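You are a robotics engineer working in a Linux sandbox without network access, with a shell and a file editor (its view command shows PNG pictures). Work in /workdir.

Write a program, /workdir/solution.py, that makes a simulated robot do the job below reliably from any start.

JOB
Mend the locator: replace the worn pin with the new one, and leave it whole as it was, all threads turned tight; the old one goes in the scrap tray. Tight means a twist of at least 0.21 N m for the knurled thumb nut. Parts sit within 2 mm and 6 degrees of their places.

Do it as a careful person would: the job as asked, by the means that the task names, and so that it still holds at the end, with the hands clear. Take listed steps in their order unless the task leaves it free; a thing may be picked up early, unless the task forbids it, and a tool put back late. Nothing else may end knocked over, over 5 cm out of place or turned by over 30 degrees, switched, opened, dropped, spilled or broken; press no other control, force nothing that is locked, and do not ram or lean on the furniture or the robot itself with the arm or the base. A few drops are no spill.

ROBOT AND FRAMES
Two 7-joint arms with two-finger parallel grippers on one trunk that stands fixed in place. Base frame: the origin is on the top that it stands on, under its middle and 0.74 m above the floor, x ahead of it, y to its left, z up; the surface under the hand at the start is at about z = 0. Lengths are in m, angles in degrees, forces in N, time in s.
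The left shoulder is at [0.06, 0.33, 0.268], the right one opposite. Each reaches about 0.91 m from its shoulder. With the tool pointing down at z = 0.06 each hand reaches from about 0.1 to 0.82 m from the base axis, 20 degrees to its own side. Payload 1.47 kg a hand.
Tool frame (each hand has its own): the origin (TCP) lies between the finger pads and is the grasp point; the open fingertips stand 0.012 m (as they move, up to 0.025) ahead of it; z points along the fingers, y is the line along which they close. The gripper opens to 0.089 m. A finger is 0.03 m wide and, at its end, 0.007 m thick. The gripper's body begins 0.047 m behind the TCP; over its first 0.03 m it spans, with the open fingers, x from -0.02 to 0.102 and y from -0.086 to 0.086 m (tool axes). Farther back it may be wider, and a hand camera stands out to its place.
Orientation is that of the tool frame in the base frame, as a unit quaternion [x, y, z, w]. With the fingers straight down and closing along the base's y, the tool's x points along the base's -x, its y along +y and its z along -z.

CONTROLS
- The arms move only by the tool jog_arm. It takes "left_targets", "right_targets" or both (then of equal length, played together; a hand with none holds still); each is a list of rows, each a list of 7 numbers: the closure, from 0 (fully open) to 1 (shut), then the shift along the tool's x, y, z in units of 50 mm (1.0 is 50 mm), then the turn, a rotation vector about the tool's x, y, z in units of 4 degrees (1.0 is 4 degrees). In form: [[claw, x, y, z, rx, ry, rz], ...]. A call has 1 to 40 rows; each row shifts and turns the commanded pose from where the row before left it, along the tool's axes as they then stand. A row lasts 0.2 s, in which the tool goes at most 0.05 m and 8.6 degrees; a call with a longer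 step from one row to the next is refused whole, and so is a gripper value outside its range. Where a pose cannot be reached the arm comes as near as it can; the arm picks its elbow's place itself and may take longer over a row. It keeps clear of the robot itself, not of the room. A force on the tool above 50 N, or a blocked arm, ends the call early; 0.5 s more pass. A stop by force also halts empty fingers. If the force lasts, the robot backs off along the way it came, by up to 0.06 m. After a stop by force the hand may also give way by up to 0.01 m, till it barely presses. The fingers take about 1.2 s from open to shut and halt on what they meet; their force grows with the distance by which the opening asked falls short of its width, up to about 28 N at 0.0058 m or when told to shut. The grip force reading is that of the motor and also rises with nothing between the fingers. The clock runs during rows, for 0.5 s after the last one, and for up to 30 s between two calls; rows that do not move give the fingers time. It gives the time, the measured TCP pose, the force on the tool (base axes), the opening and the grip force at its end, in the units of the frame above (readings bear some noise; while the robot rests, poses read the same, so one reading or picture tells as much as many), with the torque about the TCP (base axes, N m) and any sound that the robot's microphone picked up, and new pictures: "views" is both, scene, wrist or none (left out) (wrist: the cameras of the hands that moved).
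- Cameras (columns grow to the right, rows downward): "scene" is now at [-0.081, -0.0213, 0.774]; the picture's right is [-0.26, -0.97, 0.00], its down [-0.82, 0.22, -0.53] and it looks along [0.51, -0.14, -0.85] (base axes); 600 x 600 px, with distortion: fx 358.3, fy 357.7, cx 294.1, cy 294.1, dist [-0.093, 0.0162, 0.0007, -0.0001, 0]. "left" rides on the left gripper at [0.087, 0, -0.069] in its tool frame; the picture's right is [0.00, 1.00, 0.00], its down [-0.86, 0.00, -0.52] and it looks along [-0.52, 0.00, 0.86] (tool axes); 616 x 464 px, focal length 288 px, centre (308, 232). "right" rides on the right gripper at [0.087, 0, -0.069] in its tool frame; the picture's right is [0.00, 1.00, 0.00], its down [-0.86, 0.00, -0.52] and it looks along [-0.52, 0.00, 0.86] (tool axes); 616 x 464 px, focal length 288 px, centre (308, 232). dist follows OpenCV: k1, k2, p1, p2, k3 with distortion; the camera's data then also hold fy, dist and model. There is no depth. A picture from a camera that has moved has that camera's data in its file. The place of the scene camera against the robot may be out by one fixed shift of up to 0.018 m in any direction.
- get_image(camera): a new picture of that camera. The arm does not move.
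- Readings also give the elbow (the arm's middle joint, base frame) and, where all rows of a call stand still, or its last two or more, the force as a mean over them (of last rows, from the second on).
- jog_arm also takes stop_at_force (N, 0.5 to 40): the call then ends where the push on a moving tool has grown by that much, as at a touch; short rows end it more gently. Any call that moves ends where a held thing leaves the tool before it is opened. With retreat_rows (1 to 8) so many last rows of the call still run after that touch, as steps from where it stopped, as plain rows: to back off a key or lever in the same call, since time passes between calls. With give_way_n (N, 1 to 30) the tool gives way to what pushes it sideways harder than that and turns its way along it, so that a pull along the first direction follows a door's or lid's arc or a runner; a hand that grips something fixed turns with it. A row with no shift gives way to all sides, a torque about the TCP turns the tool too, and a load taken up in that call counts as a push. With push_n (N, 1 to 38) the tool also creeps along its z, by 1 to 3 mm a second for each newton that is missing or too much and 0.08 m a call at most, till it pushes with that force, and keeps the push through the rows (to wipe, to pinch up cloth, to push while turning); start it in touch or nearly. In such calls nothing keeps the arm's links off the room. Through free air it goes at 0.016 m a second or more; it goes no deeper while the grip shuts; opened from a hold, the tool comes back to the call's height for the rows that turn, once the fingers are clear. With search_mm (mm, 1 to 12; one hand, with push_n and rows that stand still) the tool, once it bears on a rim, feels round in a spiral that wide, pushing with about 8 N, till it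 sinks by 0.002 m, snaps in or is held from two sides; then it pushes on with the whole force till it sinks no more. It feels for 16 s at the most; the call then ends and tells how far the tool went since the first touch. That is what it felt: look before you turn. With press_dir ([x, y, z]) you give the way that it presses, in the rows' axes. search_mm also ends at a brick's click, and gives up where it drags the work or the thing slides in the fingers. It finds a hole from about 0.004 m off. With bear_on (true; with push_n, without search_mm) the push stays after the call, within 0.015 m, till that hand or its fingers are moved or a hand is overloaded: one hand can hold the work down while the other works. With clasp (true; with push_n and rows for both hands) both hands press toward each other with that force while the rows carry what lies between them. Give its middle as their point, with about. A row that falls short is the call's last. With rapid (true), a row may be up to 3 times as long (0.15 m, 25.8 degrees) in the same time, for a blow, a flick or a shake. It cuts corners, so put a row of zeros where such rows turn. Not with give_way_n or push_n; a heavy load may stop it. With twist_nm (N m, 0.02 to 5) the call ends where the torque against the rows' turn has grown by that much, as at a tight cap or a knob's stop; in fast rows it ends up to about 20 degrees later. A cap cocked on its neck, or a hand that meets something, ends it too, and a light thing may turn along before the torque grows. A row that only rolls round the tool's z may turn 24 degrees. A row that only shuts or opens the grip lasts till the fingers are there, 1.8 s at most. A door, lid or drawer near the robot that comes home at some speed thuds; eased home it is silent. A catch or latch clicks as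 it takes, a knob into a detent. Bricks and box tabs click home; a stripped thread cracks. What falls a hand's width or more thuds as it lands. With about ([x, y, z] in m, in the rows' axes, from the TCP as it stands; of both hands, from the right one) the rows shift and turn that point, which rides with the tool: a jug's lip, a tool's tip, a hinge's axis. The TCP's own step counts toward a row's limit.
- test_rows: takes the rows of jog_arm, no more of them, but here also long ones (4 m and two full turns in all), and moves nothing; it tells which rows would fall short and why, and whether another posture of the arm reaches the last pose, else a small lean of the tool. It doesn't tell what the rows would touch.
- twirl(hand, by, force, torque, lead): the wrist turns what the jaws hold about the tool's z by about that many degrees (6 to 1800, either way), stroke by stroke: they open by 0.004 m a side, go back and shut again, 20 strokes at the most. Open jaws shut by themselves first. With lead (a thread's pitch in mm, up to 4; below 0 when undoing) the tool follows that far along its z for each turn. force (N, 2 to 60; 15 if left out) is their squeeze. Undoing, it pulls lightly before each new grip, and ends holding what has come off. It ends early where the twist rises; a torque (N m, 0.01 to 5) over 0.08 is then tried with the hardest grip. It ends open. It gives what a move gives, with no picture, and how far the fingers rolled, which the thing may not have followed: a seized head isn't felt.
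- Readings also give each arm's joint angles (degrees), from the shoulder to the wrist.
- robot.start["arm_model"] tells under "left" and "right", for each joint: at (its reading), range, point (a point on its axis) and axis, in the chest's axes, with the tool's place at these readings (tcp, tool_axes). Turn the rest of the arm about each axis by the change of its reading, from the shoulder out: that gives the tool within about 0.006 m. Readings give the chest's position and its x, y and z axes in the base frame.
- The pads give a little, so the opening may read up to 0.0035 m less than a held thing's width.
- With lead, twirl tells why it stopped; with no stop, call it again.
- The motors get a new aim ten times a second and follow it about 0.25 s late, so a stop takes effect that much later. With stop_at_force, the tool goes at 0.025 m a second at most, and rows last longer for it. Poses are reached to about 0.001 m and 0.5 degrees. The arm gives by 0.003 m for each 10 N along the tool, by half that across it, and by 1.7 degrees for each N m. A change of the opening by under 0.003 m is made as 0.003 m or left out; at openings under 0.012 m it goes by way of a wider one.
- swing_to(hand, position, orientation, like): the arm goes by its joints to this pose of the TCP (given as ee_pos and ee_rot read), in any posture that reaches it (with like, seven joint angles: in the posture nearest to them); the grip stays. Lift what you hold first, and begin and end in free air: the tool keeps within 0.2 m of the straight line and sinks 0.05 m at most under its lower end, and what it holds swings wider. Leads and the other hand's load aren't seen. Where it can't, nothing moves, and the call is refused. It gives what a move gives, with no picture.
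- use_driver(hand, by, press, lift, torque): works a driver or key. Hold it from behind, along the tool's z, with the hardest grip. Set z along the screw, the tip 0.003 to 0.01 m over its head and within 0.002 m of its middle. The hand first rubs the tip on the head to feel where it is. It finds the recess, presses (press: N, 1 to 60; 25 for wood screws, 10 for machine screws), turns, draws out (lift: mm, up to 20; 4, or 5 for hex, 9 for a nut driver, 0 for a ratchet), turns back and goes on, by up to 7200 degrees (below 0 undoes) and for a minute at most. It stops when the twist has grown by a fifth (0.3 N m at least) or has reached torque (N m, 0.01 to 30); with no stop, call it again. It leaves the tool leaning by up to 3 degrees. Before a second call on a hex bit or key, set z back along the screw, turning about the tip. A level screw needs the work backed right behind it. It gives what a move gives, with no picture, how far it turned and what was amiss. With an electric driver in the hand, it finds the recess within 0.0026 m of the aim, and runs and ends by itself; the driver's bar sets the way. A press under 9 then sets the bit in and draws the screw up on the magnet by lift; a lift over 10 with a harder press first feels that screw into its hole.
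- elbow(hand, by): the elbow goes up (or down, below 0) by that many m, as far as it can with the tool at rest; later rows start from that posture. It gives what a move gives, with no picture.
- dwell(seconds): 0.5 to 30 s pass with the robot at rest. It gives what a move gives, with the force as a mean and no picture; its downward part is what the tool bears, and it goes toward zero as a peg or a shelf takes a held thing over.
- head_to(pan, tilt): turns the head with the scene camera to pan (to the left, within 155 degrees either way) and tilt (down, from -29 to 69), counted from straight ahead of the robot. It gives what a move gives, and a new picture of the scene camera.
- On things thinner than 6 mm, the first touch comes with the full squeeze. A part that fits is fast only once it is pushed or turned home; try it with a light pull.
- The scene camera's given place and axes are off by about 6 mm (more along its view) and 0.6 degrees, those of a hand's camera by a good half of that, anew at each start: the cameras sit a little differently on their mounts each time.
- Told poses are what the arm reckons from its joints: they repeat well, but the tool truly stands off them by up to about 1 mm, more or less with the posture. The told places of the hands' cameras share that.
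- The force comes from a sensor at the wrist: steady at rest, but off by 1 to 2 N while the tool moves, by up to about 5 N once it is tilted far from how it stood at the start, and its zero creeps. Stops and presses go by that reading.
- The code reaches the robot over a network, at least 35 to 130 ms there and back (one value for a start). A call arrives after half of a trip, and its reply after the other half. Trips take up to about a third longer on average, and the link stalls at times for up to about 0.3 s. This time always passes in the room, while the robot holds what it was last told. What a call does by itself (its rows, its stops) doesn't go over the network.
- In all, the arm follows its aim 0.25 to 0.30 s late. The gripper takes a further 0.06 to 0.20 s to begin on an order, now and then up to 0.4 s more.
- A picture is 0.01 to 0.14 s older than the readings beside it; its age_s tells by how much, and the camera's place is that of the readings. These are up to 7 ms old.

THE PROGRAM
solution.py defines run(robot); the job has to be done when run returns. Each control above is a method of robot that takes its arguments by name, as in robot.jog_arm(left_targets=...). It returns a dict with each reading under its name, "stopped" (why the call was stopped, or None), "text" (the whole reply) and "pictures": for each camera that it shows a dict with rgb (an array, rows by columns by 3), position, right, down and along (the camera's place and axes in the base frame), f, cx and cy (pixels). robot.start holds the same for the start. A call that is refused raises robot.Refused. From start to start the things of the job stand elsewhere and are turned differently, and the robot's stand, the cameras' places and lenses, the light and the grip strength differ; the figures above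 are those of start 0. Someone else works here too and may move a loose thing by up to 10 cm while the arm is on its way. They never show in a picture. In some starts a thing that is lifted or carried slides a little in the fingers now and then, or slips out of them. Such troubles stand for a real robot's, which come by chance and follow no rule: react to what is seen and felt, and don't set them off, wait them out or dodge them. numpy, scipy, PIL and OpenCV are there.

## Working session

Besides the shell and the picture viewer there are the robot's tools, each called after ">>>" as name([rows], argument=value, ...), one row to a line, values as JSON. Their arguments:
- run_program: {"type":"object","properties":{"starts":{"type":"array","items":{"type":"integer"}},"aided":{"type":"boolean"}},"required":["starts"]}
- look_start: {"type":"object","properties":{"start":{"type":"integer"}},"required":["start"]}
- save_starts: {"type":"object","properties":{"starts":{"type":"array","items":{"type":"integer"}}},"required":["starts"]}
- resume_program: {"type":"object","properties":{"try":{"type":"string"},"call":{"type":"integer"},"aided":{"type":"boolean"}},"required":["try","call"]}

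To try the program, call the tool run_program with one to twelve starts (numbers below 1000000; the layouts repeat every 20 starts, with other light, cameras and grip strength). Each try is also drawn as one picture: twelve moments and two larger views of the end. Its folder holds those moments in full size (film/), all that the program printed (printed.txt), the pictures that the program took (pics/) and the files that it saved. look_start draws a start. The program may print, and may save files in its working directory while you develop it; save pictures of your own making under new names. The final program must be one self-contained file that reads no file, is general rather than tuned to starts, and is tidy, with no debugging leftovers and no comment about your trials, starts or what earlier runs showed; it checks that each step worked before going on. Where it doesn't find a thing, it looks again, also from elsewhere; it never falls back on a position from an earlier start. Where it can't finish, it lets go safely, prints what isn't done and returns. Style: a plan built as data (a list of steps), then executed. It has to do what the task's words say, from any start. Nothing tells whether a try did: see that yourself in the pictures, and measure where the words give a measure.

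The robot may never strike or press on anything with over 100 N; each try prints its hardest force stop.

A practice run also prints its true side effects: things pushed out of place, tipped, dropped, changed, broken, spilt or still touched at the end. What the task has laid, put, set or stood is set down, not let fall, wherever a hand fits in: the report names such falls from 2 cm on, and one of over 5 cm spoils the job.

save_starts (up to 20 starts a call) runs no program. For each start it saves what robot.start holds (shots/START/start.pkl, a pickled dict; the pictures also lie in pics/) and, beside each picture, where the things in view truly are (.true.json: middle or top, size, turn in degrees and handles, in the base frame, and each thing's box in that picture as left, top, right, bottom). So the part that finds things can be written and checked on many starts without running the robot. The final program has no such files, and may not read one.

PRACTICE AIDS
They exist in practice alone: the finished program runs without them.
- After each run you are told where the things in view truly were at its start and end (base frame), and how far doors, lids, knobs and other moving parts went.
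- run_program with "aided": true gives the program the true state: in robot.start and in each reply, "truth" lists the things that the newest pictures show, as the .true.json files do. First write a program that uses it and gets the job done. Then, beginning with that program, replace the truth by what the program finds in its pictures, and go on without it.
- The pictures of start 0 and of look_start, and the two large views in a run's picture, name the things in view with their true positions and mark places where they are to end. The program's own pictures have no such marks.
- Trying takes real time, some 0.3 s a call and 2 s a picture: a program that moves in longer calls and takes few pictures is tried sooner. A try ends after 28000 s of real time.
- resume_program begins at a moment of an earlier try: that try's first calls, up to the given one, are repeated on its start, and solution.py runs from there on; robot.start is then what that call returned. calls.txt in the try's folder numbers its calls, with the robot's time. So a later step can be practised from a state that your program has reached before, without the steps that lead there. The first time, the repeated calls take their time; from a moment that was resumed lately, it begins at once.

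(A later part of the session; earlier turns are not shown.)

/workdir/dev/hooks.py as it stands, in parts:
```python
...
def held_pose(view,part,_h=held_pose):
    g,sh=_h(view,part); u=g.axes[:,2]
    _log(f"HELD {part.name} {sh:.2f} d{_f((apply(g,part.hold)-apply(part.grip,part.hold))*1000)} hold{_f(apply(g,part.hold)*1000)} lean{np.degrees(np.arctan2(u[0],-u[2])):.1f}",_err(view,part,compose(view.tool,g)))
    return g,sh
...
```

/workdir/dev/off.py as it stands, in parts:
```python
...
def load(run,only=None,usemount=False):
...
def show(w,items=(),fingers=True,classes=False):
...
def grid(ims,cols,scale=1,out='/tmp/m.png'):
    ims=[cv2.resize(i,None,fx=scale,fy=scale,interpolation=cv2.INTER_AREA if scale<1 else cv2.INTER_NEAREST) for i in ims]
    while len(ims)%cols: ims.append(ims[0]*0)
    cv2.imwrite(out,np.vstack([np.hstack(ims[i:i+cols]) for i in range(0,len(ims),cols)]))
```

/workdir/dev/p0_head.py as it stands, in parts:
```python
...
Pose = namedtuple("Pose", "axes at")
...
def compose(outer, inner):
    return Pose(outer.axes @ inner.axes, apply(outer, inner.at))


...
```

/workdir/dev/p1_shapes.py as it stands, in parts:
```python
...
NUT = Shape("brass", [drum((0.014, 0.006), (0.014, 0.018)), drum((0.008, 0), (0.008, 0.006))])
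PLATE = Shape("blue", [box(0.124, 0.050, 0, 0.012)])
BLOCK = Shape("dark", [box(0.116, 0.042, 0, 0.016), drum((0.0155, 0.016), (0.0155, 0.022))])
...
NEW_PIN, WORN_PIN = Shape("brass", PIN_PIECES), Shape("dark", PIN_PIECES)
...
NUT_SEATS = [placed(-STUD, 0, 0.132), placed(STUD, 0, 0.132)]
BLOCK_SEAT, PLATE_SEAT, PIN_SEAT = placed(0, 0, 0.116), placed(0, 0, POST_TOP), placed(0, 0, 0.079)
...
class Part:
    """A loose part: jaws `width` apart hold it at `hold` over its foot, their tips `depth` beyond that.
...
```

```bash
                        return
        raise Trouble(f"the {part.name} was not found")

    def examine(self, part, point):
        """Looks closely at a place from several sides; True if the part is there, in whichever pose."""
        hand = min(self.hands, key=lambda hand: abs(hand.reach(point) - 0.42) + 0.12 * hand.parked)
        views = []
        for wrist in sorted((-125, -10, 105), key=lambda wrist: abs(hand.roll_at(point, wrist) - hand.roll)):
            stance = self.above(hand, Stance(point + 0.12 * UP, hand.roll_at(point, wrist), 0))
            if self.can_get_to(hand, stance):
                self.travel(hand, stance)
                views.append(self.look(hand))
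        best = measure(views, part, point, self.levels_at(point, part))
        if best and best.score > 0.6:
            part.pose, part.lost = best.pose, False
        return not part.lost

    def levels_at(self, point, part):
        """The heights of what a part at this place may rest on."""
        heights = self.heights(without=part)
        under = heights[np.linalg.norm(self.chart.cells - point[:2], axis=-1) < 0.02]
        levels = {round(z, 3) for z in under if z < STUD_TOP} | {0.0}
        if part.shape is NEW_PIN and self.holder:
            levels.add(HOLDER_FLOOR)
        return sorted(levels)

    # ------------------------------------------------------------ taking and leaving

    def resting_tilts(self, part, grip):
        """The tilts in which a part so gripped can be left: (quarter turns from how it is wanted, tilt)."""
        up = grip.axes[:, 2]
        upright = np.degrees(np.arctan2(up[0], -up[2]))
        lacks = (1, 0, 0, 1) if part.shape is WORN_PIN else (0, 1, 1, 2)
        least = -50 if part.shape is NEW_PIN else TABLE_TILTS[0]
        tilts = [(lack, wrap(upright + quarter)) for lack, quarter in zip(lacks, (0, 90, -90, 180))]
        return sorted((pair for pair in tilts if least <= pair[1] <= TABLE_TILTS[1]), key=lambda p: (p[0], abs(p[1])))

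    def grasps(self, part):
        """Hands and stances that can take the part without touching anything else, best first."""
        pose, heights, options = part.pose, self.heights(without=part), []
        cloud, tip = gripper_cloud(part.width, part.width + 0.02), fingertip(part.width)
        hold, standing = apply(pose, part.hold), abs(pose.axes[2, 2]) > 0.8
        across = heading(pose.axes[:, 1]) if part.is_bar else heading(pose.axes[:, 2]) + 90
        period = 180 if part.is_bar or not standing else 15
        for hand, tilt in product(self.hands, GRASP_TILTS):
            for order, roll in enumerate(hand.rolls_like(90 - across if period == 180 else 0, hold, period)):
                stance = Stance(hold - (tip - part.depth) * attitude(roll, tilt)[:, 2], roll, tilt)
                short = max(0.0019 - self.chart.headroom(heights, cloud, stance), 0)
                stance = raised(stance, short)
                drop = part.depth * np.cos(np.radians(tilt)) + 0.015 * abs(np.sin(np.radians(tilt))) - short
                endings = self.resting_tilts(part, compose(invert(pose_of(stance)), pose))
                if drop < 0.003 or not endings or hand.reach(hold) > 0.76:
                    continue
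                if any(name == hand.name and abs(r - roll) < 40 and t == tilt for name, r, t in part.bad_grasps):
                    continue
                tight = self.chart.headroom(ndimage.maximum_filter(heights, 5), GRIPPER_BODY, stance) < 0.005
                cost = (200 * endings[0][0] + abs(endings[0][1]) + 0.1 * abs(tilt) + 3000 * short + 10 * tight
                        + order * period / 30 + 20 * (hand.side < 0) + 400 * max(abs(hand.reach(hold) - 0.44) - 0.16, 0))
                options.append((cost, hand, stance))
        return [(hand, stance) for _, hand, stance in sorted(options, key=lambda option: option[0])]

    def approach(self, part):
        """Brings an open hand over the part; gives the hand and the stance in which to take it."""
        for _ in range(4):
            if part.lost:
                self.search(part)
            hand, stance = next((grasp for grasp in self.grasps(part)[:25] if self.can_get_to(*grasp)), (None, None))
            if not hand:
                part.lost, part.bad_grasps = not part.seated, []
                raise Trouble(f"no hand can get at the {part.name}")
            hand.open_to(part.width + 0.02)
            self.travel(hand, self.above(hand, stance))
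            before = part.pose
            if part.seated:
                part.pose = compose(hand.locator, part.seat)
            elif not self.confirm(self.look(hand), part):
                part.lost = True
                continue
            change = compose(part.pose, invert(before))
            return hand, Stance(apply(change, stance.at), stance.roll - heading(change.axes[:, 0]), stance.tilt)
        raise Trouble(f"the {part.name} is not where it seemed to be")

    def take(self, part):
        """Grips a part and lifts it clear."""
        hand, stance = self.approach(part)
        hand.settle(stance._replace(at=at_height(stance.at, hand.aim.at[2])), 0.0008)
        if hand.feel(stance.at[2] - hand.aim.at[2], 5, 0.005) and hand.pose.at[2] > stance.at[2] + 0.003:
            part.bad_grasps.append((hand.name, stance.roll, stance.tilt))
            raise Trouble(f"the fingers met something on their way to the {part.name}")
        hand.settle(stance, 0.0008)
        hand.open_to(0)
        if abs(hand.opening - part.width + 0.001) > 0.004:
            part.lost = True
            raise Trouble(f"the fingers did not close on the {part.name}")
        self.note_grip(hand, part, part.pose)
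        lift = self.above(hand, hand.stance).at[2] - hand.aim.at[2]
        if hand.feel(lift, 20, 0.005):
            raise Trouble(f"the {part.name} sticks")
        part.seated = False
        self.check_grip(part)

    def note_grip(self, hand, part, pose):
        """Works out how a part that stood at this pose lies in the jaws that have just shut on it."""
        grip = compose(invert(hand.pose), pose)
        if part.is_bar:
            across = grip.axes[:, 1] * np.sign(grip.axes[1, 1])
            squaring = np.degrees(np.cross(across, [0, 1, 0]))
        else:
            squaring = np.degrees(np.cross(grip.axes[:, 2], grip.axes[:, 2] * [1, 0, 1]))
        part.grip = nudged(grip, [0, -apply(grip, part.hold)[1], 0, *squaring], part.hold)
        part.hand, hand.part, part.bad_grasps = hand, part, []

    def check_grip(self, part):
        """Makes sure that the part is still held, and measures how it has slid."""
        hand = part.hand
        if hand.opening < part.width - 0.006:
            raise Trouble(f"the {part.name} slipped out of the fingers")
        view = self.look(hand)
        part.grip, share = held_pose(view, part)
        if share < 0.3:
            raise Trouble(f"the {part.name} is not seen properly in the fingers")

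    def stance_for(self, part, point, roll, tilt):
        """The stance that brings the held part's foot over the point, and its lowest edge to the point's height."""
        pose = compose(Pose(attitude(roll, tilt), np.zeros(3)), part.grip)
        return Stance(point - at_height(pose.at, apply(pose, part.corners)[:, 2].min()), roll, tilt)

    def foot(self, part):
        """The height of the held part's lowest edge."""
        return apply(compose(part.hand.pose, part.grip), part.corners)[:, 2].min()

    def let_go(self, part):
        hand = part.hand
        part.pose, part.hand, hand.part = compose(hand.pose, part.grip), None, None
        hand.open_to(part.width + (0.007 if part.is_nut and part.seated else 0.016))
        hand.glide(self.above(hand, hand.stance), step=0.015)

    def free_spots(self, part):
        """Places on the table with room for the part and the hand, best first."""
        hand, heights, cells = part.hand, self.heights(), self.chart.cells
        room = ndimage.distance_transform_edt(heights < 0.002) * Chart.CELL - np.abs(part.corners[:, :2]).max()
        space = ndimage.distance_transform_edt(heights < 0.06) * Chart.CELL
        score = (2 * np.minimum(space, 0.21) + 3 * np.minimum(room, 0.06)
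                 - 0.25 * np.linalg.norm(cells - self.locator.at[:2], axis=-1)
                 - 3 * np.maximum(np.abs(hand.reach(cells) - 0.44) - 0.12, 0))
        score[room < 0.015] = -np.inf
        for _ in range(12):
            best = np.unravel_index(score.argmax(), score.shape)
            if np.isfinite(score[best]):
                yield np.r_[cells[best], 0]
            score[np.linalg.norm(cells - cells[best], axis=-1) < 0.04] = -np.inf

    def landing(self, part, points, rolls, tilt):
        """The first of the stances for leaving the part that is clear and in reach."""
        hand, heights = part.hand, ndimage.maximum_filter(self.heights(), 3)
        for point in points:
            for roll in rolls(point):
                stance = self.stance_for(part, point, roll, tilt)
                if (self.chart.headroom(heights, GRIPPER_BODY, stance) > 0.002
                        and self.can_get_to(hand, raised(stance, 0.003))):
                    return stance
        raise Trouble(f"there is no place to leave the {part.name}")

    def lower(self, part, level):
        """Lowers the held part until it or the fingers touch, and lets go."""
        self.check_grip(part)
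        part.hand.feel(level - 0.008 - self.foot(part), 3)
        if self.foot(part) > level + 0.014:
            raise Trouble(f"something is in the way under the {part.name}")
        self.let_go(part)
        part.pose = laid(part, part.pose, level)

    def set_down(self, part):
        """Leaves the held part on a free place of the table, as near to upright as the grip allows."""
        hand = part.hand
        tilts = [tilt for _, tilt in self.resting_tilts(part, part.grip) if tilt >= TABLE_TILTS[0]] + [0]
        stance = self.landing(part, self.free_spots(part), lambda point: sorted(
            hand.rolls_like(hand.roll, point, 45), key=lambda roll: abs(roll - hand.roll)), tilts[0])
        self.travel(hand, raised(stance, 0.015))
        self.lower(part, 0.0)
        part.lost = not self.confirm(self.look(hand), part)

    def fetch(self, part):
        """Ends with the part held so that it can be fitted; rights it on the table if need be."""
        for _ in range(5):
            if not part.hand:
                self.take(part)
            lack, tilt = (self.resting_tilts(part, part.grip) + [(1, 0)])[0]
            if lack == 0 and (part.is_pin or abs(tilt) < 6):
                return tilt
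            self.set_down(part)
        raise Trouble(f"the {part.name} could not be taken squarely")

    # ------------------------------------------------------------ nuts

    def over_nut(self, nut, wrist):
        """Brings open jaws down round a nut on its stud."""
        hand = self.hands[0]
        axis = apply(hand.locator, nut.seat.at)
        stance = Stance(at_height(axis, STROKE_Z), hand.roll_at(axis, wrist), 0)
        if np.linalg.norm(hand.aim.at - stance.at) > 0.01:
            hand.open_to(STROKE_OPENING)
            self.travel(hand, raised(stance, 0.045)._replace(roll=hand.roll_at(axis, -60)))
            hand.twist(stance.roll - hand.roll)
            hand.settle(raised(stance, 0.025))
            if hand.feel(-0.025, 5):
                raise Trouble(f"the fingers met something on their way to the {nut.name}")
        else:
            hand.open_to(STROKE_OPENING)
            hand.twist(stance.roll - hand.roll)
        hand.settle(stance, 0.0008)
        hand.open_to(0)
        if abs(hand.opening - nut.width + 0.001) > 0.004:
            raise Trouble(f"the fingers did not close on the {nut.name}")
        return hand

    def comes_off(self, hand, level):
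        """Pulls lightly on the gripped nut, which the tool holds at about this level."""
        hand.glide(raised(hand.stance, level + 0.003 - hand.aim.at[2]), step=0.002)
        return hand.pose.at[2] > level + 0.0018

    def unscrew(self, nut):
        """Turns a nut off its stud, and ends holding it."""
        for _ in range(14):
            hand = self.over_nut(nut, STROKE / 2)
            level = hand.pose.at[2] + PITCH * STROKE / 360
            if hand.twist(-STROKE, -PITCH * STROKE / 360):
                raise Trouble(f"the {nut.name} does not turn")
            if self.comes_off(hand, level):
                axis = apply(hand.locator, nut.seat.at)
                self.note_grip(hand, nut, placed(*axis[:2], THREAD_START + hand.pose.at[2] - level))
                nut.seated = False
                hand.glide(raised(hand.stance, 0.012), step=0.004)
                hand.twist(hand.roll_at(axis, -70) - hand.roll)
                hand.glide(self.above(hand, hand.stance))
                return self.check_grip(nut)
        raise Trouble(f"the {nut.name} does not come off")

    def start_nut(self, nut):
        """Sets a held nut on its stud and turns until the thread has caught."""
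        hand = nut.hand
        axis = apply(hand.locator, nut.seat.at)
        roll = hand.roll_at(axis, -STROKE / 2)
        self.travel(hand, self.above(hand, self.stance_for(nut, at_height(axis, STUD_TOP), roll, 0)))
        self.check_grip(nut)
        for peck in PECKS:
            over = self.stance_for(nut, at_height(axis, STUD_TOP + 0.003) + [*peck, 0], roll, 0)
            hand.settle(over)
            hand.feel(THREAD_START - 0.008 - self.foot(nut), 2.5, 0.002)
            level = hand.pose.at[2] - PITCH * STROKE / 360
            if self.foot(nut) < STUD_TOP - 0.001:
                hand.glide(raised(hand.stance, -0.001))
                hand.twist(STROKE, PITCH * STROKE / 360, twist_nm=0.15)
                if not self.comes_off(hand, level):
                    nut.pose, nut.seated, nut.hand, hand.part = compose(self.locator, nut.seat), True, None, None
                    return
                hand.glide(raised(hand.stance, 0.005))
                hand.twist(roll - hand.roll)
            hand.glide(raised(hand.stance, 0.004))
            self.check_grip(nut)
        raise Trouble(f"the {nut.name} does not catch on its thread")

    def screw_on(self, name):
        nut = self.parts[name]
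        if not nut.seated:
            self.fetch(nut)
            self.start_nut(nut)
        for _ in range(14):
            hand = self.over_nut(nut, -STROKE / 2)
            if hand.twist(STROKE, PITCH * STROKE / 360, twist_nm=0.1):
                return self.tighten(name)
        raise Trouble(f"the {name} does not draw tight")

    def tighten(self, name):
        """Turns a nut on in small steps until the wrist feels a firm twist."""
        nut = self.parts[name]
        hand = self.over_nut(nut, -60)
        slack, twists = hand.reading("torque")[2], [0.0]
        while twists[-1] < FIRM and len(twists) < 25:
            hand.twist(6 if twists[-1] < 0.12 else 3)
            twists.append(hand.reading("torque")[2] - slack)
        hand.twist(-1)
        hand.open_to(STROKE_OPENING)
        hand.glide(raised(hand.stance, 0.045), step=0.015)
        if np.mean(sorted(twists)[-2:]) < TIGHT + 0.04:
            raise Trouble(f"the {name} is not tight")
        self.check_seat(hand, nut)

    # ------------------------------------------------------------ steps

    def take_off(self, name):
        """Takes a part off the locator and leaves it on the table."""
        part = self.parts[name]
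        if part.lost:
            self.search(part)
        if part.seated and part.is_nut:
            self.unscrew(part)
        elif not part.hand and (part.seated or part.pose.at[2] > 0.05):
            self.take(part)
        if part.hand:
            self.set_down(part)

    def scrap(self, name):
        """Lays a pin in the scrap tray."""
        pin = self.parts[name]
        if pin.lost:
            self.search(pin)
        if not pin.hand and self.in_tray(pin):
            return
        tilt = self.fetch(pin)
        hand = pin.hand
        for _ in range(4):
            tray = self.tray
            along = compose(Pose(attitude(0, tilt), np.zeros(3)), pin.grip).axes[:, 2]
            stance = self.landing(pin, [at_height(tray.at, TRAY_FLOOR)], lambda point: [
                roll for quarter in (0, 90) for roll in
                hand.rolls_like(quarter - heading(tray.axes[:, 0]), point, 180)], tilt)
            stance = stance._replace(at=stance.at - 0.052 * turn("z", -stance.roll) @ (along * [1, 1, 0]))
            self.travel(hand, self.above(hand, stance, 0.04))
            if not self.note_tray([self.look(hand)]):
                self.find_tray(hand)
            elif np.linalg.norm(self.tray.at - tray.at) < 0.008:
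                break
        else:
            raise Trouble("the scrap tray is not where it seemed to be")
        self.lower(pin, TRAY_FLOOR)
        self.check_scrap(name)

    def find_tray(self, hand):
        if not any(self.note_tray([view]) for view in self.scan(hand)):
            raise Trouble("the scrap tray was not found")

    def in_tray(self, pin):
        ends = apply(invert(self.tray), apply(pin.pose, [[0, 0, 0], [0, 0, 0.09]]))
        return np.all(np.abs(ends) < [0.075, 0.06, 0.035])

    def check_scrap(self, name):
        pin = self.parts[name]
        hand = self.hands[0]
        self.travel(hand, self.above(hand, Stance(at_height(self.tray.at, 0.16), hand.roll_at(self.tray.at, -70), 0)))
        view = self.look(hand)
        matches = view.spot(pin.shape, list(pin.rests(TRAY_FLOOR)))
        pin.lost = not self.note_tray([view]) or not matches or matches[0].score < 0.5
        if not pin.lost:
            pin.pose = matches[0].pose
        if pin.lost or not self.in_tray(pin):
            pin.lost = True
            raise Trouble(f"the {name} is not seen in the tray")

    def put_on(self, name):
        """Fits the pin, the plate or the block; where it hangs on a rim, tries a little aside."""
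        part = self.parts[name]
        if part.seated:
            return self.check_seat(self.hands[0], part)
        tilt = self.fetch(part)
        hand = part.hand
        seat = compose(hand.locator, part.seat)
        if part.is_bar:
            length = attitude(0, tilt) @ part.grip.axes[:, 0]
            rolls = hand.rolls_like(heading(length) - heading(seat.axes[:, 0]), seat.at, 180)
            rim, trials = PIN_TOP, [(0, 0, yaw) for yaw in (0, 1.2, -1.2, 2.4, -2.4, 3.6, -3.6)]
        else:
            rolls = hand.rolls_like(-heading(seat.axes[:, 0]), seat.at, 180 if abs(tilt) < 6 else 45)
            rim, trials = POST_TOP, [(*peck, 0) for peck in PECKS]
        stance = self.landing(part, [at_height(seat.at, seat.at[2] + 0.002)], lambda point: rolls, tilt)
        self.travel(hand, self.above(hand, stance, 0.012))
        self.check_grip(part)
        for x, y, yaw in trials:
            tilt = self.resting_tilts(part, part.grip)[0][1]
            hand.settle(self.stance_for(part, at_height(seat.at, rim + 0.003) + [x, y, 0], stance.roll + yaw, tilt))
            if self.slide_home(part, seat.at[2]):
                part.seated = True
                self.let_go(part)
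                part.pose = compose(self.locator, part.seat)
                return self.check_seat(hand, part)
            hand.feel(rim + 0.004 - self.foot(part), 20)
            self.check_grip(part)
        raise Trouble(f"the {name} does not go on")

    def slide_home(self, part, level):
        """Presses the held part gently down for as long as it goes on; True if it has reached the level."""
        while True:
            before = self.foot(part)
            part.hand.feel(level - 0.003 - before, 6)
            if self.foot(part) < level + 0.0015:
                return True
            if before - self.foot(part) < 0.001:
                return self.foot(part) < level + 0.011

    def check_seat(self, hand, part):
        """Sees from the pictures that a part sits down in its place."""
        view, seat = self.look(hand), compose(hand.locator, part.seat)
        rise, share = seated_rise(view, part, seat, [(other.shape, compose(hand.locator, other.seat)) for other in
                                                     self.parts.values() if other.seated and other is not part])
        if share < 0.4 or abs(rise) > 0.002:
            raise Trouble(f"the {part.name} is not seen to sit in its place")

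    def withdraw(self):
        for hand in self.hands:
            self.park(hand)

    def recover(self):
        """After trouble: notes what has been lost, and gets the hands clear."""
        for hand in self.hands:
            part = hand.part
            if part and hand.opening < part.width - 0.006:
                part.pose, part.hand, hand.part = compose(hand.pose, part.grip), None, None
                part.lost, part.seated = True, False
            if not hand.parked:
                if not hand.part and hand.closure > 0.9:
                    hand.open_to(hand.opening + 0.008)
                hand.feel(self.above(hand, hand.stance).at[2] - hand.aim.at[2], 20)
E
cat >> dev/p1_vision.py <<'E'


def laid(part, pose, level):
    """The pose in which a part comes to rest on a level when it is let go in this one."""
    lean = np.degrees(np.arccos(np.clip(pose.axes[2, 2], -1, 1)))
    wanted = min((0, 93.3) if part.is_pin else (0, 90, 180), key=lambda rest: abs(rest - lean))
    about = np.cross(UP, pose.axes[:, 2]) + [1e-9, 0, 0]
    pose = nudged(pose, np.r_[0, 0, 0, about / np.linalg.norm(about) * (wanted - lean)], part.hold)
    return Pose(pose.axes, pose.at + UP * (level - apply(pose, part.corners)[:, 2].min()))


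def held_pose(view, part):
    """Where a held part now lies in the tool frame, and the share of its outline that bears this out."""
    down = -view.tool.axes[2] * [1, 0, 1]
    slides = [nudged(part.grip, np.r_[down * slide, 0, 0, 0]) for slide in np.arange(-0.004, 0.025, 0.002)]
    start = max(slides, key=lambda grip: view.overlap(part.shape, compose(view.tool, grip)))

    def moved(change):
        return nudged(start, np.r_[down * change[0] + np.cross(down, [0, 1, 0]) * change[1], 0, change[2], 0], part.hold)

    change, share = fit(lambda change: [(view, part.shape, compose(view.tool, moved(change)), [])],
                        [0.004, 0.0003, 2 if part.is_bar else 0.5], (6, 3, 2))
    return moved(change), share


def seated_rise(view, part, seat, others):
    """How far a part stands over its seat, and the share of its outline that bears this out."""
    shape = Shape(part.shape.colour, PIN_PIECES[:1]) if part.is_pin else part.shape
    covers = [(other, pose) for other, pose in others if pose.at[2] > seat.at[2] or other.pieces is PIN_PIECES]
    change, share = fit(lambda change: [(view, shape, nudged(seat, [*change, 0, 0, 0]), covers)],
                        [0.0004, 0.0004, 0.005], (8, 4, 2))
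    return change[2], share


def measure(views, part, point, levels):
    """The pose near a point that best explains several views of a part; None if none shows it."""
    best = None
    for level in levels:
        leans = {}
        for view in views:
            for match in view.spot(part.shape, list(part.rests(level))):
                lean = round(match.pose.axes[2, 2])
                near = np.linalg.norm((apply(match.pose, part.corners).mean(axis=0) - point)[:2]) < 0.05
                if near and match.score > leans.get(lean, Match(0.4, None)).score:
                    leans[lean] = match
        for _, rough in leans.values():
            change, share = fit(lambda change: [(view, part.shape, slid(rough, change), []) for view in views],
                                [0.005, 0.005, 8], (12, 6, 3, 2))
            if not best or share > best.score:
                best = Match(share, slid(rough, change))
    return best
E
cat > dev/p5_plan.py <<'E'


# ---------------------------------------------------------------- the plan

Step = namedtuple("Step", "aim skill arguments")

PLAN = [
    Step("find the locator, the new pin and the scrap tray", Job.survey, ()),
    Step("take off the first nut", Job.take_off, ("first nut",)),
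    Step("take off the second nut", Job.take_off, ("second nut",)),
    Step("take off the rest block", Job.take_off, ("rest block",)),
    Step("take off the keeper plate", Job.take_off, ("keeper plate",)),
    Step("lay the worn pin in the scrap tray", Job.scrap, ("worn pin",)),
    Step("fit the new pin", Job.put_on, ("new pin",)),
    Step("fit the keeper plate", Job.put_on, ("keeper plate",)),
    Step("fit the rest block", Job.put_on, ("rest block",)),
    Step("screw on the first nut", Job.screw_on, ("first nut",)),
    Step("screw on the second nut", Job.screw_on, ("second nut",)),
    Step("take the hands clear", Job.withdraw, ()),
]
ATTEMPTS = 5


def carry_out(job, step):
    """Does a step, trying again after trouble; False if it could not be done."""
    for attempt in range(ATTEMPTS):
        try:
            if attempt:
                job.recover()
            step.skill(job, *step.arguments)
            return True
        except Trouble as trouble:
            print(f"{step.aim}: {trouble}")
    return False


def run(robot):
    job = Job(robot)
    for number, step in enumerate(PLAN):
        if not carry_out(job, step):
            print("Not done: " + "; ".join(left.aim for left in PLAN[number:]))
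            return
    print("The locator is mended.")
E
cat > dev/hooks.py <<'E'


# ======== DEV HOOKS
import json as _json, sys as _sys, time as _time
np.set_printoptions(precision=4, suppress=True, linewidth=200)
_f=lambda v,k=1:'('+' '.join(f'{x:.{k}f}' for x in v)+')'
_T=[0]; _TR={}
def _log(*a):
    with open('moves.txt','a') as o: print(f'[{_T[0]:.0f}]',*a,file=o)
def _who(k=3):
    fr=_sys._getframe(2); out=[]
    while fr and len(out)<k:
        n=fr.f_code.co_name
        if n=='carry_out': break
        if n not in ('jog','follow','glide','look','<lambda>','<genexpr>') and n[0]!='_': out.append(n)
        fr=fr.f_back
    return '<'.join(out)
def _jog(s,rows,_j=Hand.jog,**kw):
    st='EXC'
    try:
        st=_j(s,rows,**kw); return st
    finally:
        r=s.reply; n=s.name; _T[0]=r['time']
        _log(f"{_who()} {n[0]} {_f(s.pose.at*1000)} r{wrap(90-heading(s.pose.axes[:,1])):.1f} t{np.degrees(np.arctan2(s.pose.axes[2,0],-s.pose.axes[2,2])):.1f} F{_f(r[n+'_force'])} T{r[n+'_torque'][2]:.2f} w{s.opening*1000:.1f} q{_f(r[n+'_joint angles'],0)} {str(r['stopped'] or '')[:32]} {' '.join(l[:80] for l in r['text'].splitlines() if 'sound' in l or 'heard' in l)}")
Hand.jog=_jog
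_n=[0]
def _look(s):
    r=s.robot.get_image(camera=s.name); p=r['pictures'][s.name]; _n[0]+=1
    v=View(s.camera,p,s.pose.at,s.opening); v.number=_n[0]; v.truth=r.get('truth')
    cv2.imwrite(f'v{_n[0]:03d}.png',np.ascontiguousarray(p['rgb'][...,::-1]))
    held=s.part and dict(name=s.part.name,axes=s.part.grip.axes.tolist(),at=s.part.grip.at.tolist())
    with open('views.jsonl','a') as o:
        print(_json.dumps(dict(n=_n[0],who=_who(),hand=s.name,time=_T[0],at=list(s.pose.at),opening=s.opening,mount=list(s.camera.mount),held=held,loc=s.locator and [*s.locator.at,heading(s.locator.axes[:,0])],pic={k:(np.asarray(x).tolist()) for k,x in p.items() if k!='rgb'},truth=r.get('truth'))),file=o)
    _log(f"VIEW {_n[0]} {_who()}")
    return v
Hand.look=_look
def _can(s,st,_c=Hand.can_follow):
    ok=_c(s,st)
    if not ok: _log('CANNOT',s.name,_f(np.hstack(st[-1]),3),_who())
    return ok
Hand.can_follow=_can
def _err(view,part,pose):
    key={'brass':'pin' if part.is_pin else 'nut','blue':'plate','dark':'worn' if part.is_pin else 'block'}[part.shape.colour]
    if key=='pin': key='new pin'
    c=apply(pose,[0,0,part.corners[:,2].max()/2]); ts=[t for t in (view.truth or []) if key in t['name']]
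    if not ts: return ''
    t=min(ts,key=lambda t:np.linalg.norm(t['centre']-c))
    return f"ERR{_f((c-t['centre'])*1000)} yaw{wrap(heading(pose.axes[:,0])-t['yaw'],180):.1f} ttilt{t.get('tilt')}"
_ps=lambda p:f"{_f(p.at*1000)} yaw{heading(p.axes[:,0]):.1f} up{_f(p.axes[:,2],2)}"
def held_pose(view,part,_h=held_pose):
    g,sh=_h(view,part); u=g.axes[:,2]
    _log(f"HELD {part.name} {sh:.2f} d{_f((apply(g,part.hold)-apply(part.grip,part.hold))*1000)} hold{_f(apply(g,part.hold)*1000)} lean{np.degrees(np.arctan2(u[0],-u[2])):.1f}",_err(view,part,compose(view.tool,g)))
    return g,sh
def _confirm(s,view,part,_c=Job.confirm):
    b=part.pose; ok=_c(s,view,part); _log(f"CONFIRM {part.name} {ok} ov{view.overlap(part.shape,part.pose):.2f} sh{_SH[0]:.2f} d{_f((part.pose.at-b.at)*1000)} {_ps(part.pose)}",_err(view,part,part.pose)); return ok
Job.confirm=_confirm
_SH=[0]
def fit(*a,_fit=fit,**k):
    r=_fit(*a,**k); _SH[0]=r[1]; return r
def seated_rise(view,part,seat,others,_s=seated_rise):
    r=_s(view,part,seat,others); _log(f"SEAT {part.name} rise{r[0]*1000:.1f} sh{r[1]:.2f}",_err(view,part,seat)); return r
def calibrate(views,rough,_c=calibrate):
    r=_c(views,rough); _log('CAL',f'{r.score:.2f}',_ps(r.pose),_f(views[0].camera.mount*[1,1,1,1e3,1e3,1e3],2)); return r
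def measure(views,part,point,levels,_m=measure):
    r=_m(views,part,point,levels); _log('MEASURE',part.name,_f(point*1000),levels,r and f'{r.score:.2f} {_ps(r.pose)} {_err(views[-1],part,r.pose)}'); return r
def _tray(s,views,_c=Job.note_tray):
    ok=_c(s,views); _log('TRAY',ok,s.tray and _ps(s.tray)); return ok
Job.note_tray=_tray
def carry_out(job,step,_c=carry_out):
    _log('=====',step.aim); ok=_c(job,step)
    cv2.imwrite(f'chart{PLAN.index(step):02d}.png',cv2.applyColorMap((job.heights()/.28*255).clip(0,255).astype(np.uint8),cv2.COLORMAP_JET)[::-1,::-1].copy())
    return ok
def _init(s,m,_i=Trouble.__init__): _i(s,m); _log('TROUBLE',m)
Trouble.__init__=_init
E
cat > dev/build.sh <<'E'
#!/bin/bash
# build.sh [final]: final = without hooks
cd /workdir
if [ "$1" = final ]; then cat dev/p[0-9]_*.py > solution.py; else cat dev/p[0-9]_*.py dev/hooks.py $1 > solution.py; fi
python -c "import solution" && rm -rf __pycache__ && wc -l solution.py
E
chmod +x dev/build.sh; dev/build.sh; python -m pyflakes solution.py 2>&1 | head
```

```text
1370 solution.py
python3.13: No module named pyflakes
```

>>> run_program(starts=[1], aided=true)

```text
start 1: the program ran to its end; ended at 587 s after 326 calls; force stops 0; side effects: loc worn pin is still touched; picture: runs/012_start1/film.png
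truly, at the start (base frame, m): new pin middle [0.39, 0.25, 0.053], turned -90.0 degrees; blue keeper plate middle [0.335, 0.05, 0.11], turned -90.0 degrees; black rest block middle [0.335, 0.05, 0.127], turned -90.0 degrees; knurled thumb nut middle [0.335, 0.092, 0.141], turned -90.0 degrees; knurled thumb nut middle [0.335, 0.008, 0.141], turned -90.0 degrees; worn pin middle [0.335, 0.05, 0.124], turned -90.0 degrees; loc scrap top [0.434, -0.244, 0.004], turned -74.0 degrees; leaflet middle [0.582, 0.127, 0.133], turned -91.0 degrees; scrap tray middle [0.434, -0.244, 0.018], turned -74.0 degrees
truly, at the end (base frame, m): new pin middle [0.39, 0.25, 0.053], turned -90.0 degrees; blue keeper plate middle [0.307, -0.563, 0.006], turned -90.0 degrees; black rest block middle [0.433, -0.563, 0.011], turned -90.0 degrees; knurled thumb nut middle [0.367, -0.491, 0.009], turned -121.0 degrees; knurled thumb nut middle [0.398, -0.404, 0.009], turned -127.0 degrees; worn pin middle [0.442, -0.362, 0.355], turned 179.0 degrees; loc scrap top [0.434, -0.244, 0.004], turned -74.0 degrees; scrap tray middle [0.434, -0.244, 0.018], turned -74.0 degrees
lay the worn pin in the scrap tray: the scrap tray is not where it seemed to be
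lay the worn pin in the scrap tray: the scrap tray is not where it seemed to be
lay the worn pin in the scrap tray: the scrap tray is not where it seemed to be
lay the worn pin in the scrap tray: the scrap tray is not where it seemed to be
lay the worn pin in the scrap tray: the scrap tray is not where it seemed to be
Not done: lay the worn pin in the scrap tray; fit the new pin; fit the keeper plate; fit the rest block; screw on the first nut; screw on the second nut; take the hands clear
```

```bash
cd /workdir; f=runs/012_start1/moves.txt; grep -E "CAL|TRAY|HELD|CONFIRM|=====|TROUBLE|CANNOT" $f | head -32 | cut -c1-170; awk '/take off the first/,/take off the second/' $f | grep -v VIEW | cut -c1-140 | sed -n '1,16p;48,75p'
```

```text
[0] ===== find the locator, the new pin and the scrap tray
[65] CAL 0.94 (335.5 50.4 0.0) yaw90.0 up(0.00 0.00 1.00) (0.05 0.04 0.20 1.42 -2.25 6.87)
[91] CAL 0.94 (335.1 50.2 0.0) yaw89.9 up(0.00 0.00 1.00) (0.38 0.11 0.07 2.29 2.97 4.25)
[91] TRAY True (436.8 -241.5 -0.0) yaw105.3 up(0.00 0.00 1.00)
[91] ===== take off the first nut
[206] HELD first nut 0.96 d(-0.1 0.0 -1.1) hold(-0.3 0.0 14.0) lean-0.0 ERR(-1.2 -0.2 0.5) yaw57.4 ttilt0
[212] HELD first nut 1.00 d(-0.1 0.0 0.1) hold(-0.4 0.0 14.1) lean-0.1 ERR(-0.6 -0.4 0.8) yaw57.0 ttilt0
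[217] CONFIRM first nut True ov0.96 sh1.00 d(0.5 -0.4 0.0) (398.7 -403.7 0.0) yaw-70.0 up(0.00 0.00 1.00) ERR(0.7 0.3 0.0) yaw57.0 ttilt0
[217] ===== take off the second nut
[324] HELD second nut 0.56 d(-0.1 0.0 -1.5) hold(0.7 0.0 13.1) lean-0.0 ERR(-1.2 0.8 2.0) yaw51.4 ttilt0
[329] HELD second nut 0.78 d(-0.1 0.0 -0.2) hold(0.6 0.0 12.9) lean-0.1 ERR(-0.8 0.7 1.7) yaw51.4 ttilt0
[334] CONFIRM second nut True ov0.95 sh1.00 d(1.5 -1.5 0.0) (367.8 -490.9 0.0) yaw-69.7 up(0.00 0.00 1.00) ERR(0.8 0.1 0.0) yaw51.3 ttilt0
[334] ===== take off the rest block
[350] HELD rest block 0.63 d(-0.1 0.0 0.1) hold(-0.2 0.0 18.8) lean0.0 ERR(0.4 0.6 0.5) yaw-0.1 ttilt0
[355] HELD rest block 0.58 d(-0.0 0.0 0.0) hold(-0.2 0.0 18.9) lean0.0 ERR(0.3 0.7 -0.3) yaw-0.0 ttilt0
[360] CONFIRM rest block True ov0.82 sh0.79 d(1.7 -1.2 0.0) (433.4 -563.1 0.0) yaw89.8 up(-0.00 0.00 1.00) ERR(0.4 -0.1 0.0) yaw-0.2 ttilt0
[360] ===== take off the keeper plate
[376] HELD keeper plate 0.84 d(-0.2 0.0 -0.6) hold(-0.2 0.0 17.9) lean-0.6 ERR(-0.3 0.0 0.9) yaw-0.1 ttilt0
[382] HELD keeper plate 0.89 d(-0.2 0.0 0.8) hold(-0.4 0.0 18.8) lean0.1 ERR(0.4 -0.1 0.2) yaw0.1 ttilt1
[386] CONFIRM keeper plate True ov0.96 sh0.99 d(0.4 -0.0 0.0) (307.2 -562.9 0.0) yaw89.8 up(0.00 0.00 1.00) ERR(0.2 0.1 0.0) yaw-0.2 ttilt0
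[386] ===== lay the worn pin in the scrap tray
[403] HELD worn pin 0.72 d(-3.0 0.0 1.7) hold(-2.8 0.0 14.9) lean60.2 ERR(-0.4 0.3 -3.8) yaw0.0 ttilt0
[408] TRAY False (436.8 -241.5 -0.0) yaw105.3 up(0.00 0.00 1.00)
[412] TRAY True (437.2 -244.1 -0.0) yaw105.7 up(0.00 0.00 1.00)
[417] TRAY False (437.2 -244.1 -0.0) yaw105.7 up(0.00 0.00 1.00)
[421] TRAY True (437.1 -243.9 -0.0) yaw105.7 up(0.00 0.00 1.00)
[426] TRAY False (437.1 -243.9 -0.0) yaw105.7 up(0.00 0.00 1.00)
[430] TRAY True (437.3 -244.8 -0.0) yaw105.7 up(0.00 0.00 1.00)
[435] TRAY False (437.3 -244.8 -0.0) yaw105.7 up(0.00 0.00 1.00)
[439] TRAY True (436.9 -243.7 -0.0) yaw106.1 up(0.00 0.00 1.00)
[439] TROUBLE the scrap tray is not where it seemed to be
[445] TRAY False (436.9 -243.7 -0.0) yaw106.1 up(0.00 0.00 1.00)
[91] ===== take off the first nut
[94] open_to<over_nut<unscrew r (318.6 13.8 230.6) r-124.2 t-0.3 F(0.0 0.1 0.0) T0.01 w34.8 q(28 -8 24 125 4 63 106)  
[100] travel<over_nut<unscrew r (334.2 7.3 211.3) r69.0 t-0.2 F(-0.1 0.0 0.2) T0.01 w34.8 q(36 -6 15 126 2 60 -61)  
[102] twist<over_nut<unscrew r (333.7 7.5 211.5) r-90.6 t-0.2 F(-0.1 0.2 0.2) T0.01 w34.8 q(25 -6 25 126 3 60 138)  
[104] settle<over_nut<unscrew r (333.5 7.4 191.7) r-91.0 t-0.2 F(0.1 0.1 0.2) T0.02 w34.8 q(25 -5 26 128 3 56 138)  
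[104] settle<over_nut<unscrew r (335.8 7.4 190.5) r-90.9 t0.2 F(0.1 -0.2 0.1) T0.02 w34.8 q(25 -4 26 128 2 56 138)  
[105] settle<over_nut<unscrew r (335.3 9.5 190.0) r-91.0 t-0.2 F(0.2 0.0 0.1) T0.01 w34.8 q(25 -4 26 128 2 56 138)  
[106] settle<over_nut<unscrew r (334.3 7.4 191.1) r-90.9 t-0.2 F(0.0 -0.1 0.0) T0.01 w34.8 q(25 -5 26 128 3 56 138)  
[108] feel<over_nut<unscrew r (334.5 7.3 165.2) r-91.0 t-0.2 F(0.1 0.2 0.1) T0.02 w34.8 q(25 -2 26 130 1 52 139)  
[109] settle<over_nut<unscrew r (334.6 7.3 165.6) r-91.0 t-0.2 F(0.0 -0.1 0.0) T0.02 w34.8 q(25 -2 26 130 1 52 139)  
[110] settle<over_nut<unscrew r (334.7 8.2 165.6) r-91.0 t0.4 F(0.2 0.0 0.2) T0.02 w34.8 q(25 -2 26 130 1 52 140)  
[111] settle<over_nut<unscrew r (334.9 8.1 165.7) r-90.4 t-0.1 F(0.2 0.0 0.4) T0.02 w34.8 q(25 -2 26 130 1 52 139)  
[112] settle<over_nut<unscrew r (335.6 8.3 165.5) r-91.0 t-0.2 F(0.0 -0.1 0.0) T0.01 w34.8 q(25 -2 26 130 1 52 139)  
[113] open_to<over_nut<unscrew r (335.0 8.0 165.4) r-91.0 t-0.2 F(0.4 -0.4 0.3) T0.01 w27.9 q(25 -2 26 130 1 52 139)  
[116] twist<unscrew<take_off r (334.8 8.1 166.5) r-10.9 t-0.1 F(-0.1 -0.1 0.3) T0.01 w27.9 q(30 -2 21 130 1 52 -141)  
[117] comes_off<unscrew<take_off r (334.8 8.2 166.5) r-10.9 t0.0 F(-0.7 1.0 -6.6) T0.03 w27.9 q(30 -2 21 130 1 52 -141)  
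[179] open_to<over_nut<unscrew r (334.9 8.2 167.3) r-10.8 t-0.0 F(-0.2 -0.1 0.0) T0.02 w35.2 q(27 -2 24 130 1 52 -141)  
[182] twist<over_nut<unscrew r (334.8 8.5 171.2) r-90.8 t-0.2 F(-0.4 0.0 0.0) T0.02 w35.2 q(20 -3 30 130 2 53 138)  
[183] settle<over_nut<unscrew r (335.0 8.6 166.3) r-91.1 t-0.2 F(0.0 -0.1 0.0) T0.02 w35.2 q(20 -2 30 130 2 52 138)  
[184] open_to<over_nut<unscrew r (334.9 8.6 166.3) r-91.1 t-0.2 F(-0.5 -0.3 0.2) T0.02 w27.2 q(20 -2 30 130 2 52 138)  
[188] twist<unscrew<take_off r (335.2 8.3 166.6) r-10.9 t0.0 F(0.9 1.4 -2.8) T0.03 w25.6 q(27 -2 24 130 1 52 -141)  
[189] comes_off<unscrew<take_off r (335.2 8.2 166.6) r-10.9 t0.0 F(2.8 3.5 -9.4) T0.05 w26.0 q(27 -2 24 130 1 52 -141)  
[192] open_to<over_nut<unscrew r (335.3 8.3 165.7) r-10.9 t0.1 F(-0.1 -0.4 -0.1) T0.02 w35.2 q(27 -2 24 130 1 52 -141)  
[195] twist<over_nut<unscrew r (335.0 8.7 170.9) r-91.0 t-0.0 F(0.1 -0.1 -0.3) T0.01 w35.2 q(20 -3 31 129 2 53 138)  
[196] settle<over_nut<unscrew r (334.7 8.9 166.7) r-90.8 t-0.0 F(0.0 0.1 0.0) T0.02 w35.2 q(20 -2 31 130 2 52 139)  
[197] settle<over_nut<unscrew r (335.3 7.8 165.8) r-90.8 t-0.0 F(-0.1 -0.3 0.1) T0.02 w35.2 q(20 -2 31 130 2 52 139)  
[198] open_to<over_nut<unscrew r (335.0 7.9 165.8) r-90.8 t-0.0 F(-1.4 -0.2 0.5) T0.03 w27.2 q(20 -2 31 130 2 52 139)  
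[202] twist<unscrew<take_off r (334.7 7.8 166.4) r-11.0 t0.2 F(-0.8 0.6 -0.8) T0.01 w26.0 q(26 -2 24 130 1 52 -141)  
[203] comes_off<unscrew<take_off r (335.0 7.8 170.6) r-10.9 t0.1 F(0.0 0.0 -0.3) T0.02 w26.0 q(26 -3 24 130 1 53 -141)  
[204] unscrew<take_off r (335.3 7.5 182.0) r-10.9 t0.1 F(0.2 -0.1 -0.4) T0.02 w26.0 q(26 -4 24 128 2 55 -142)  
[206] twist<unscrew<take_off r (335.2 7.5 182.0) r58.8 t0.1 F(0.0 -0.1 -0.4) T0.02 w26.0 q(24 -4 26 128 2 55 -72)  
[206] unscrew<take_off r (334.7 7.0 212.5) r58.7 t0.1 F(-0.4 -0.3 -1.1) T0.01 w26.0 q(24 -6 26 126 3 60 -73)  
[206] HELD first nut 0.96 d(-0.1 0.0 -1.1) hold(-0.3 0.0 14.0) lean-0.0 ERR(-1.2 -0.2 0.5) yaw57.4 ttilt0
[212] travel<set_down<take_off r (397.3 -403.1 41.9) r59.2 t0.1 F(0.0 0.1 -0.8) T0.02 w26.0 q(1 -1 -13 154 -1 26 -133)  
[212] HELD first nut 1.00 d(-0.1 0.0 0.1) hold(-0.4 0.0 14.1) lean-0.1 ERR(-0.6 -0.4 0.8) yaw57.0 ttilt0
[214] feel<lower<set_down r (398.0 -402.9 27.0) r59.1 t0.0 F(0.0 -0.1 0.5) T0.03 w26.0 q(1 2 -13 154 1 23 -134) stopped in row 6 (right hand
[215] open_to<let_go<lower r (398.0 -402.9 26.9) r59.1 t0.0 F(0.0 -0.1 -0.1) T0.03 w44.1 q(1 2 -13 154 1 23 -134)  
[217] let_go<lower<set_down r (397.3 -402.9 61.2) r59.1 t0.0 F(-0.2 -0.1 0.1) T0.02 w44.1 q(0 -5 -13 154 -2 31 -131)  
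[217] CONFIRM first nut True ov0.96 sh1.00 d(0.5 -0.4 0.0) (398.7 -403.7 0.0) yaw-70.0 up(0.00 0.00 1.00) ERR(0.7 0.3 0.0) yaw57.0 ttilt0
[217] ===== take off the second nut
```

```bash
cd /workdir && cat >> dev/off.py <<'E'
def mkpart(name):
    return {'first nut':Part("first nut", NUT, NUT_SEATS[0], 0.028, 0.012, 0.009),'second nut':Part("second nut", NUT, NUT_SEATS[1], 0.028, 0.012, 0.009),
     'rest block':Part("rest block", BLOCK, BLOCK_SEAT, 0.042, 0.008, 0.0055),'keeper plate':Part("keeper plate", PLATE, PLATE_SEAT, 0.050, 0.006, 0.004),
     'worn pin':Part("worn pin", WORN_PIN, PIN_SEAT, 0.016, 0.064, 0.012),'new pin':Part("new pin", NEW_PIN, PIN_SEAT, 0.016, 0.060, 0.015)}[name]
def heldpart(w):
    h=w.meta['held']; p=mkpart(h['name']); p.grip=Pose(np.array(h['axes']),np.array(h['at'])); return p
def metas(run): return [json.loads(l) for l in open(f'/workdir/runs/{run}/views.jsonl')]
E
cat > /tmp/t5.py <<'E'
exec(open('/workdir/dev/off.py').read())
run=sys.argv[1]
ns=[m['n'] for m in metas(run) if m['held']][:int(sys.argv[2])]
V=load(run,ns,True); ims=[]
for n in ns:
    w=V[n]; p=heldpart(w); g,sh=held_pose(w,p); im=show(w,[(p.shape,compose(w.tool,g))])
    im=cv2.resize(im[215:385,195:421],None,fx=2,fy=2) if p.is_nut else cv2.resize(im[30:464,20:597],(452,340))
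    cv2.putText(im,f'{n} {sh:.2f}',(3,15),0,.5,(255,255,255)); ims.append(im)
grid(ims,4)
E
python /tmp/t5.py 012_start1 12
```

```text
(no output)
```

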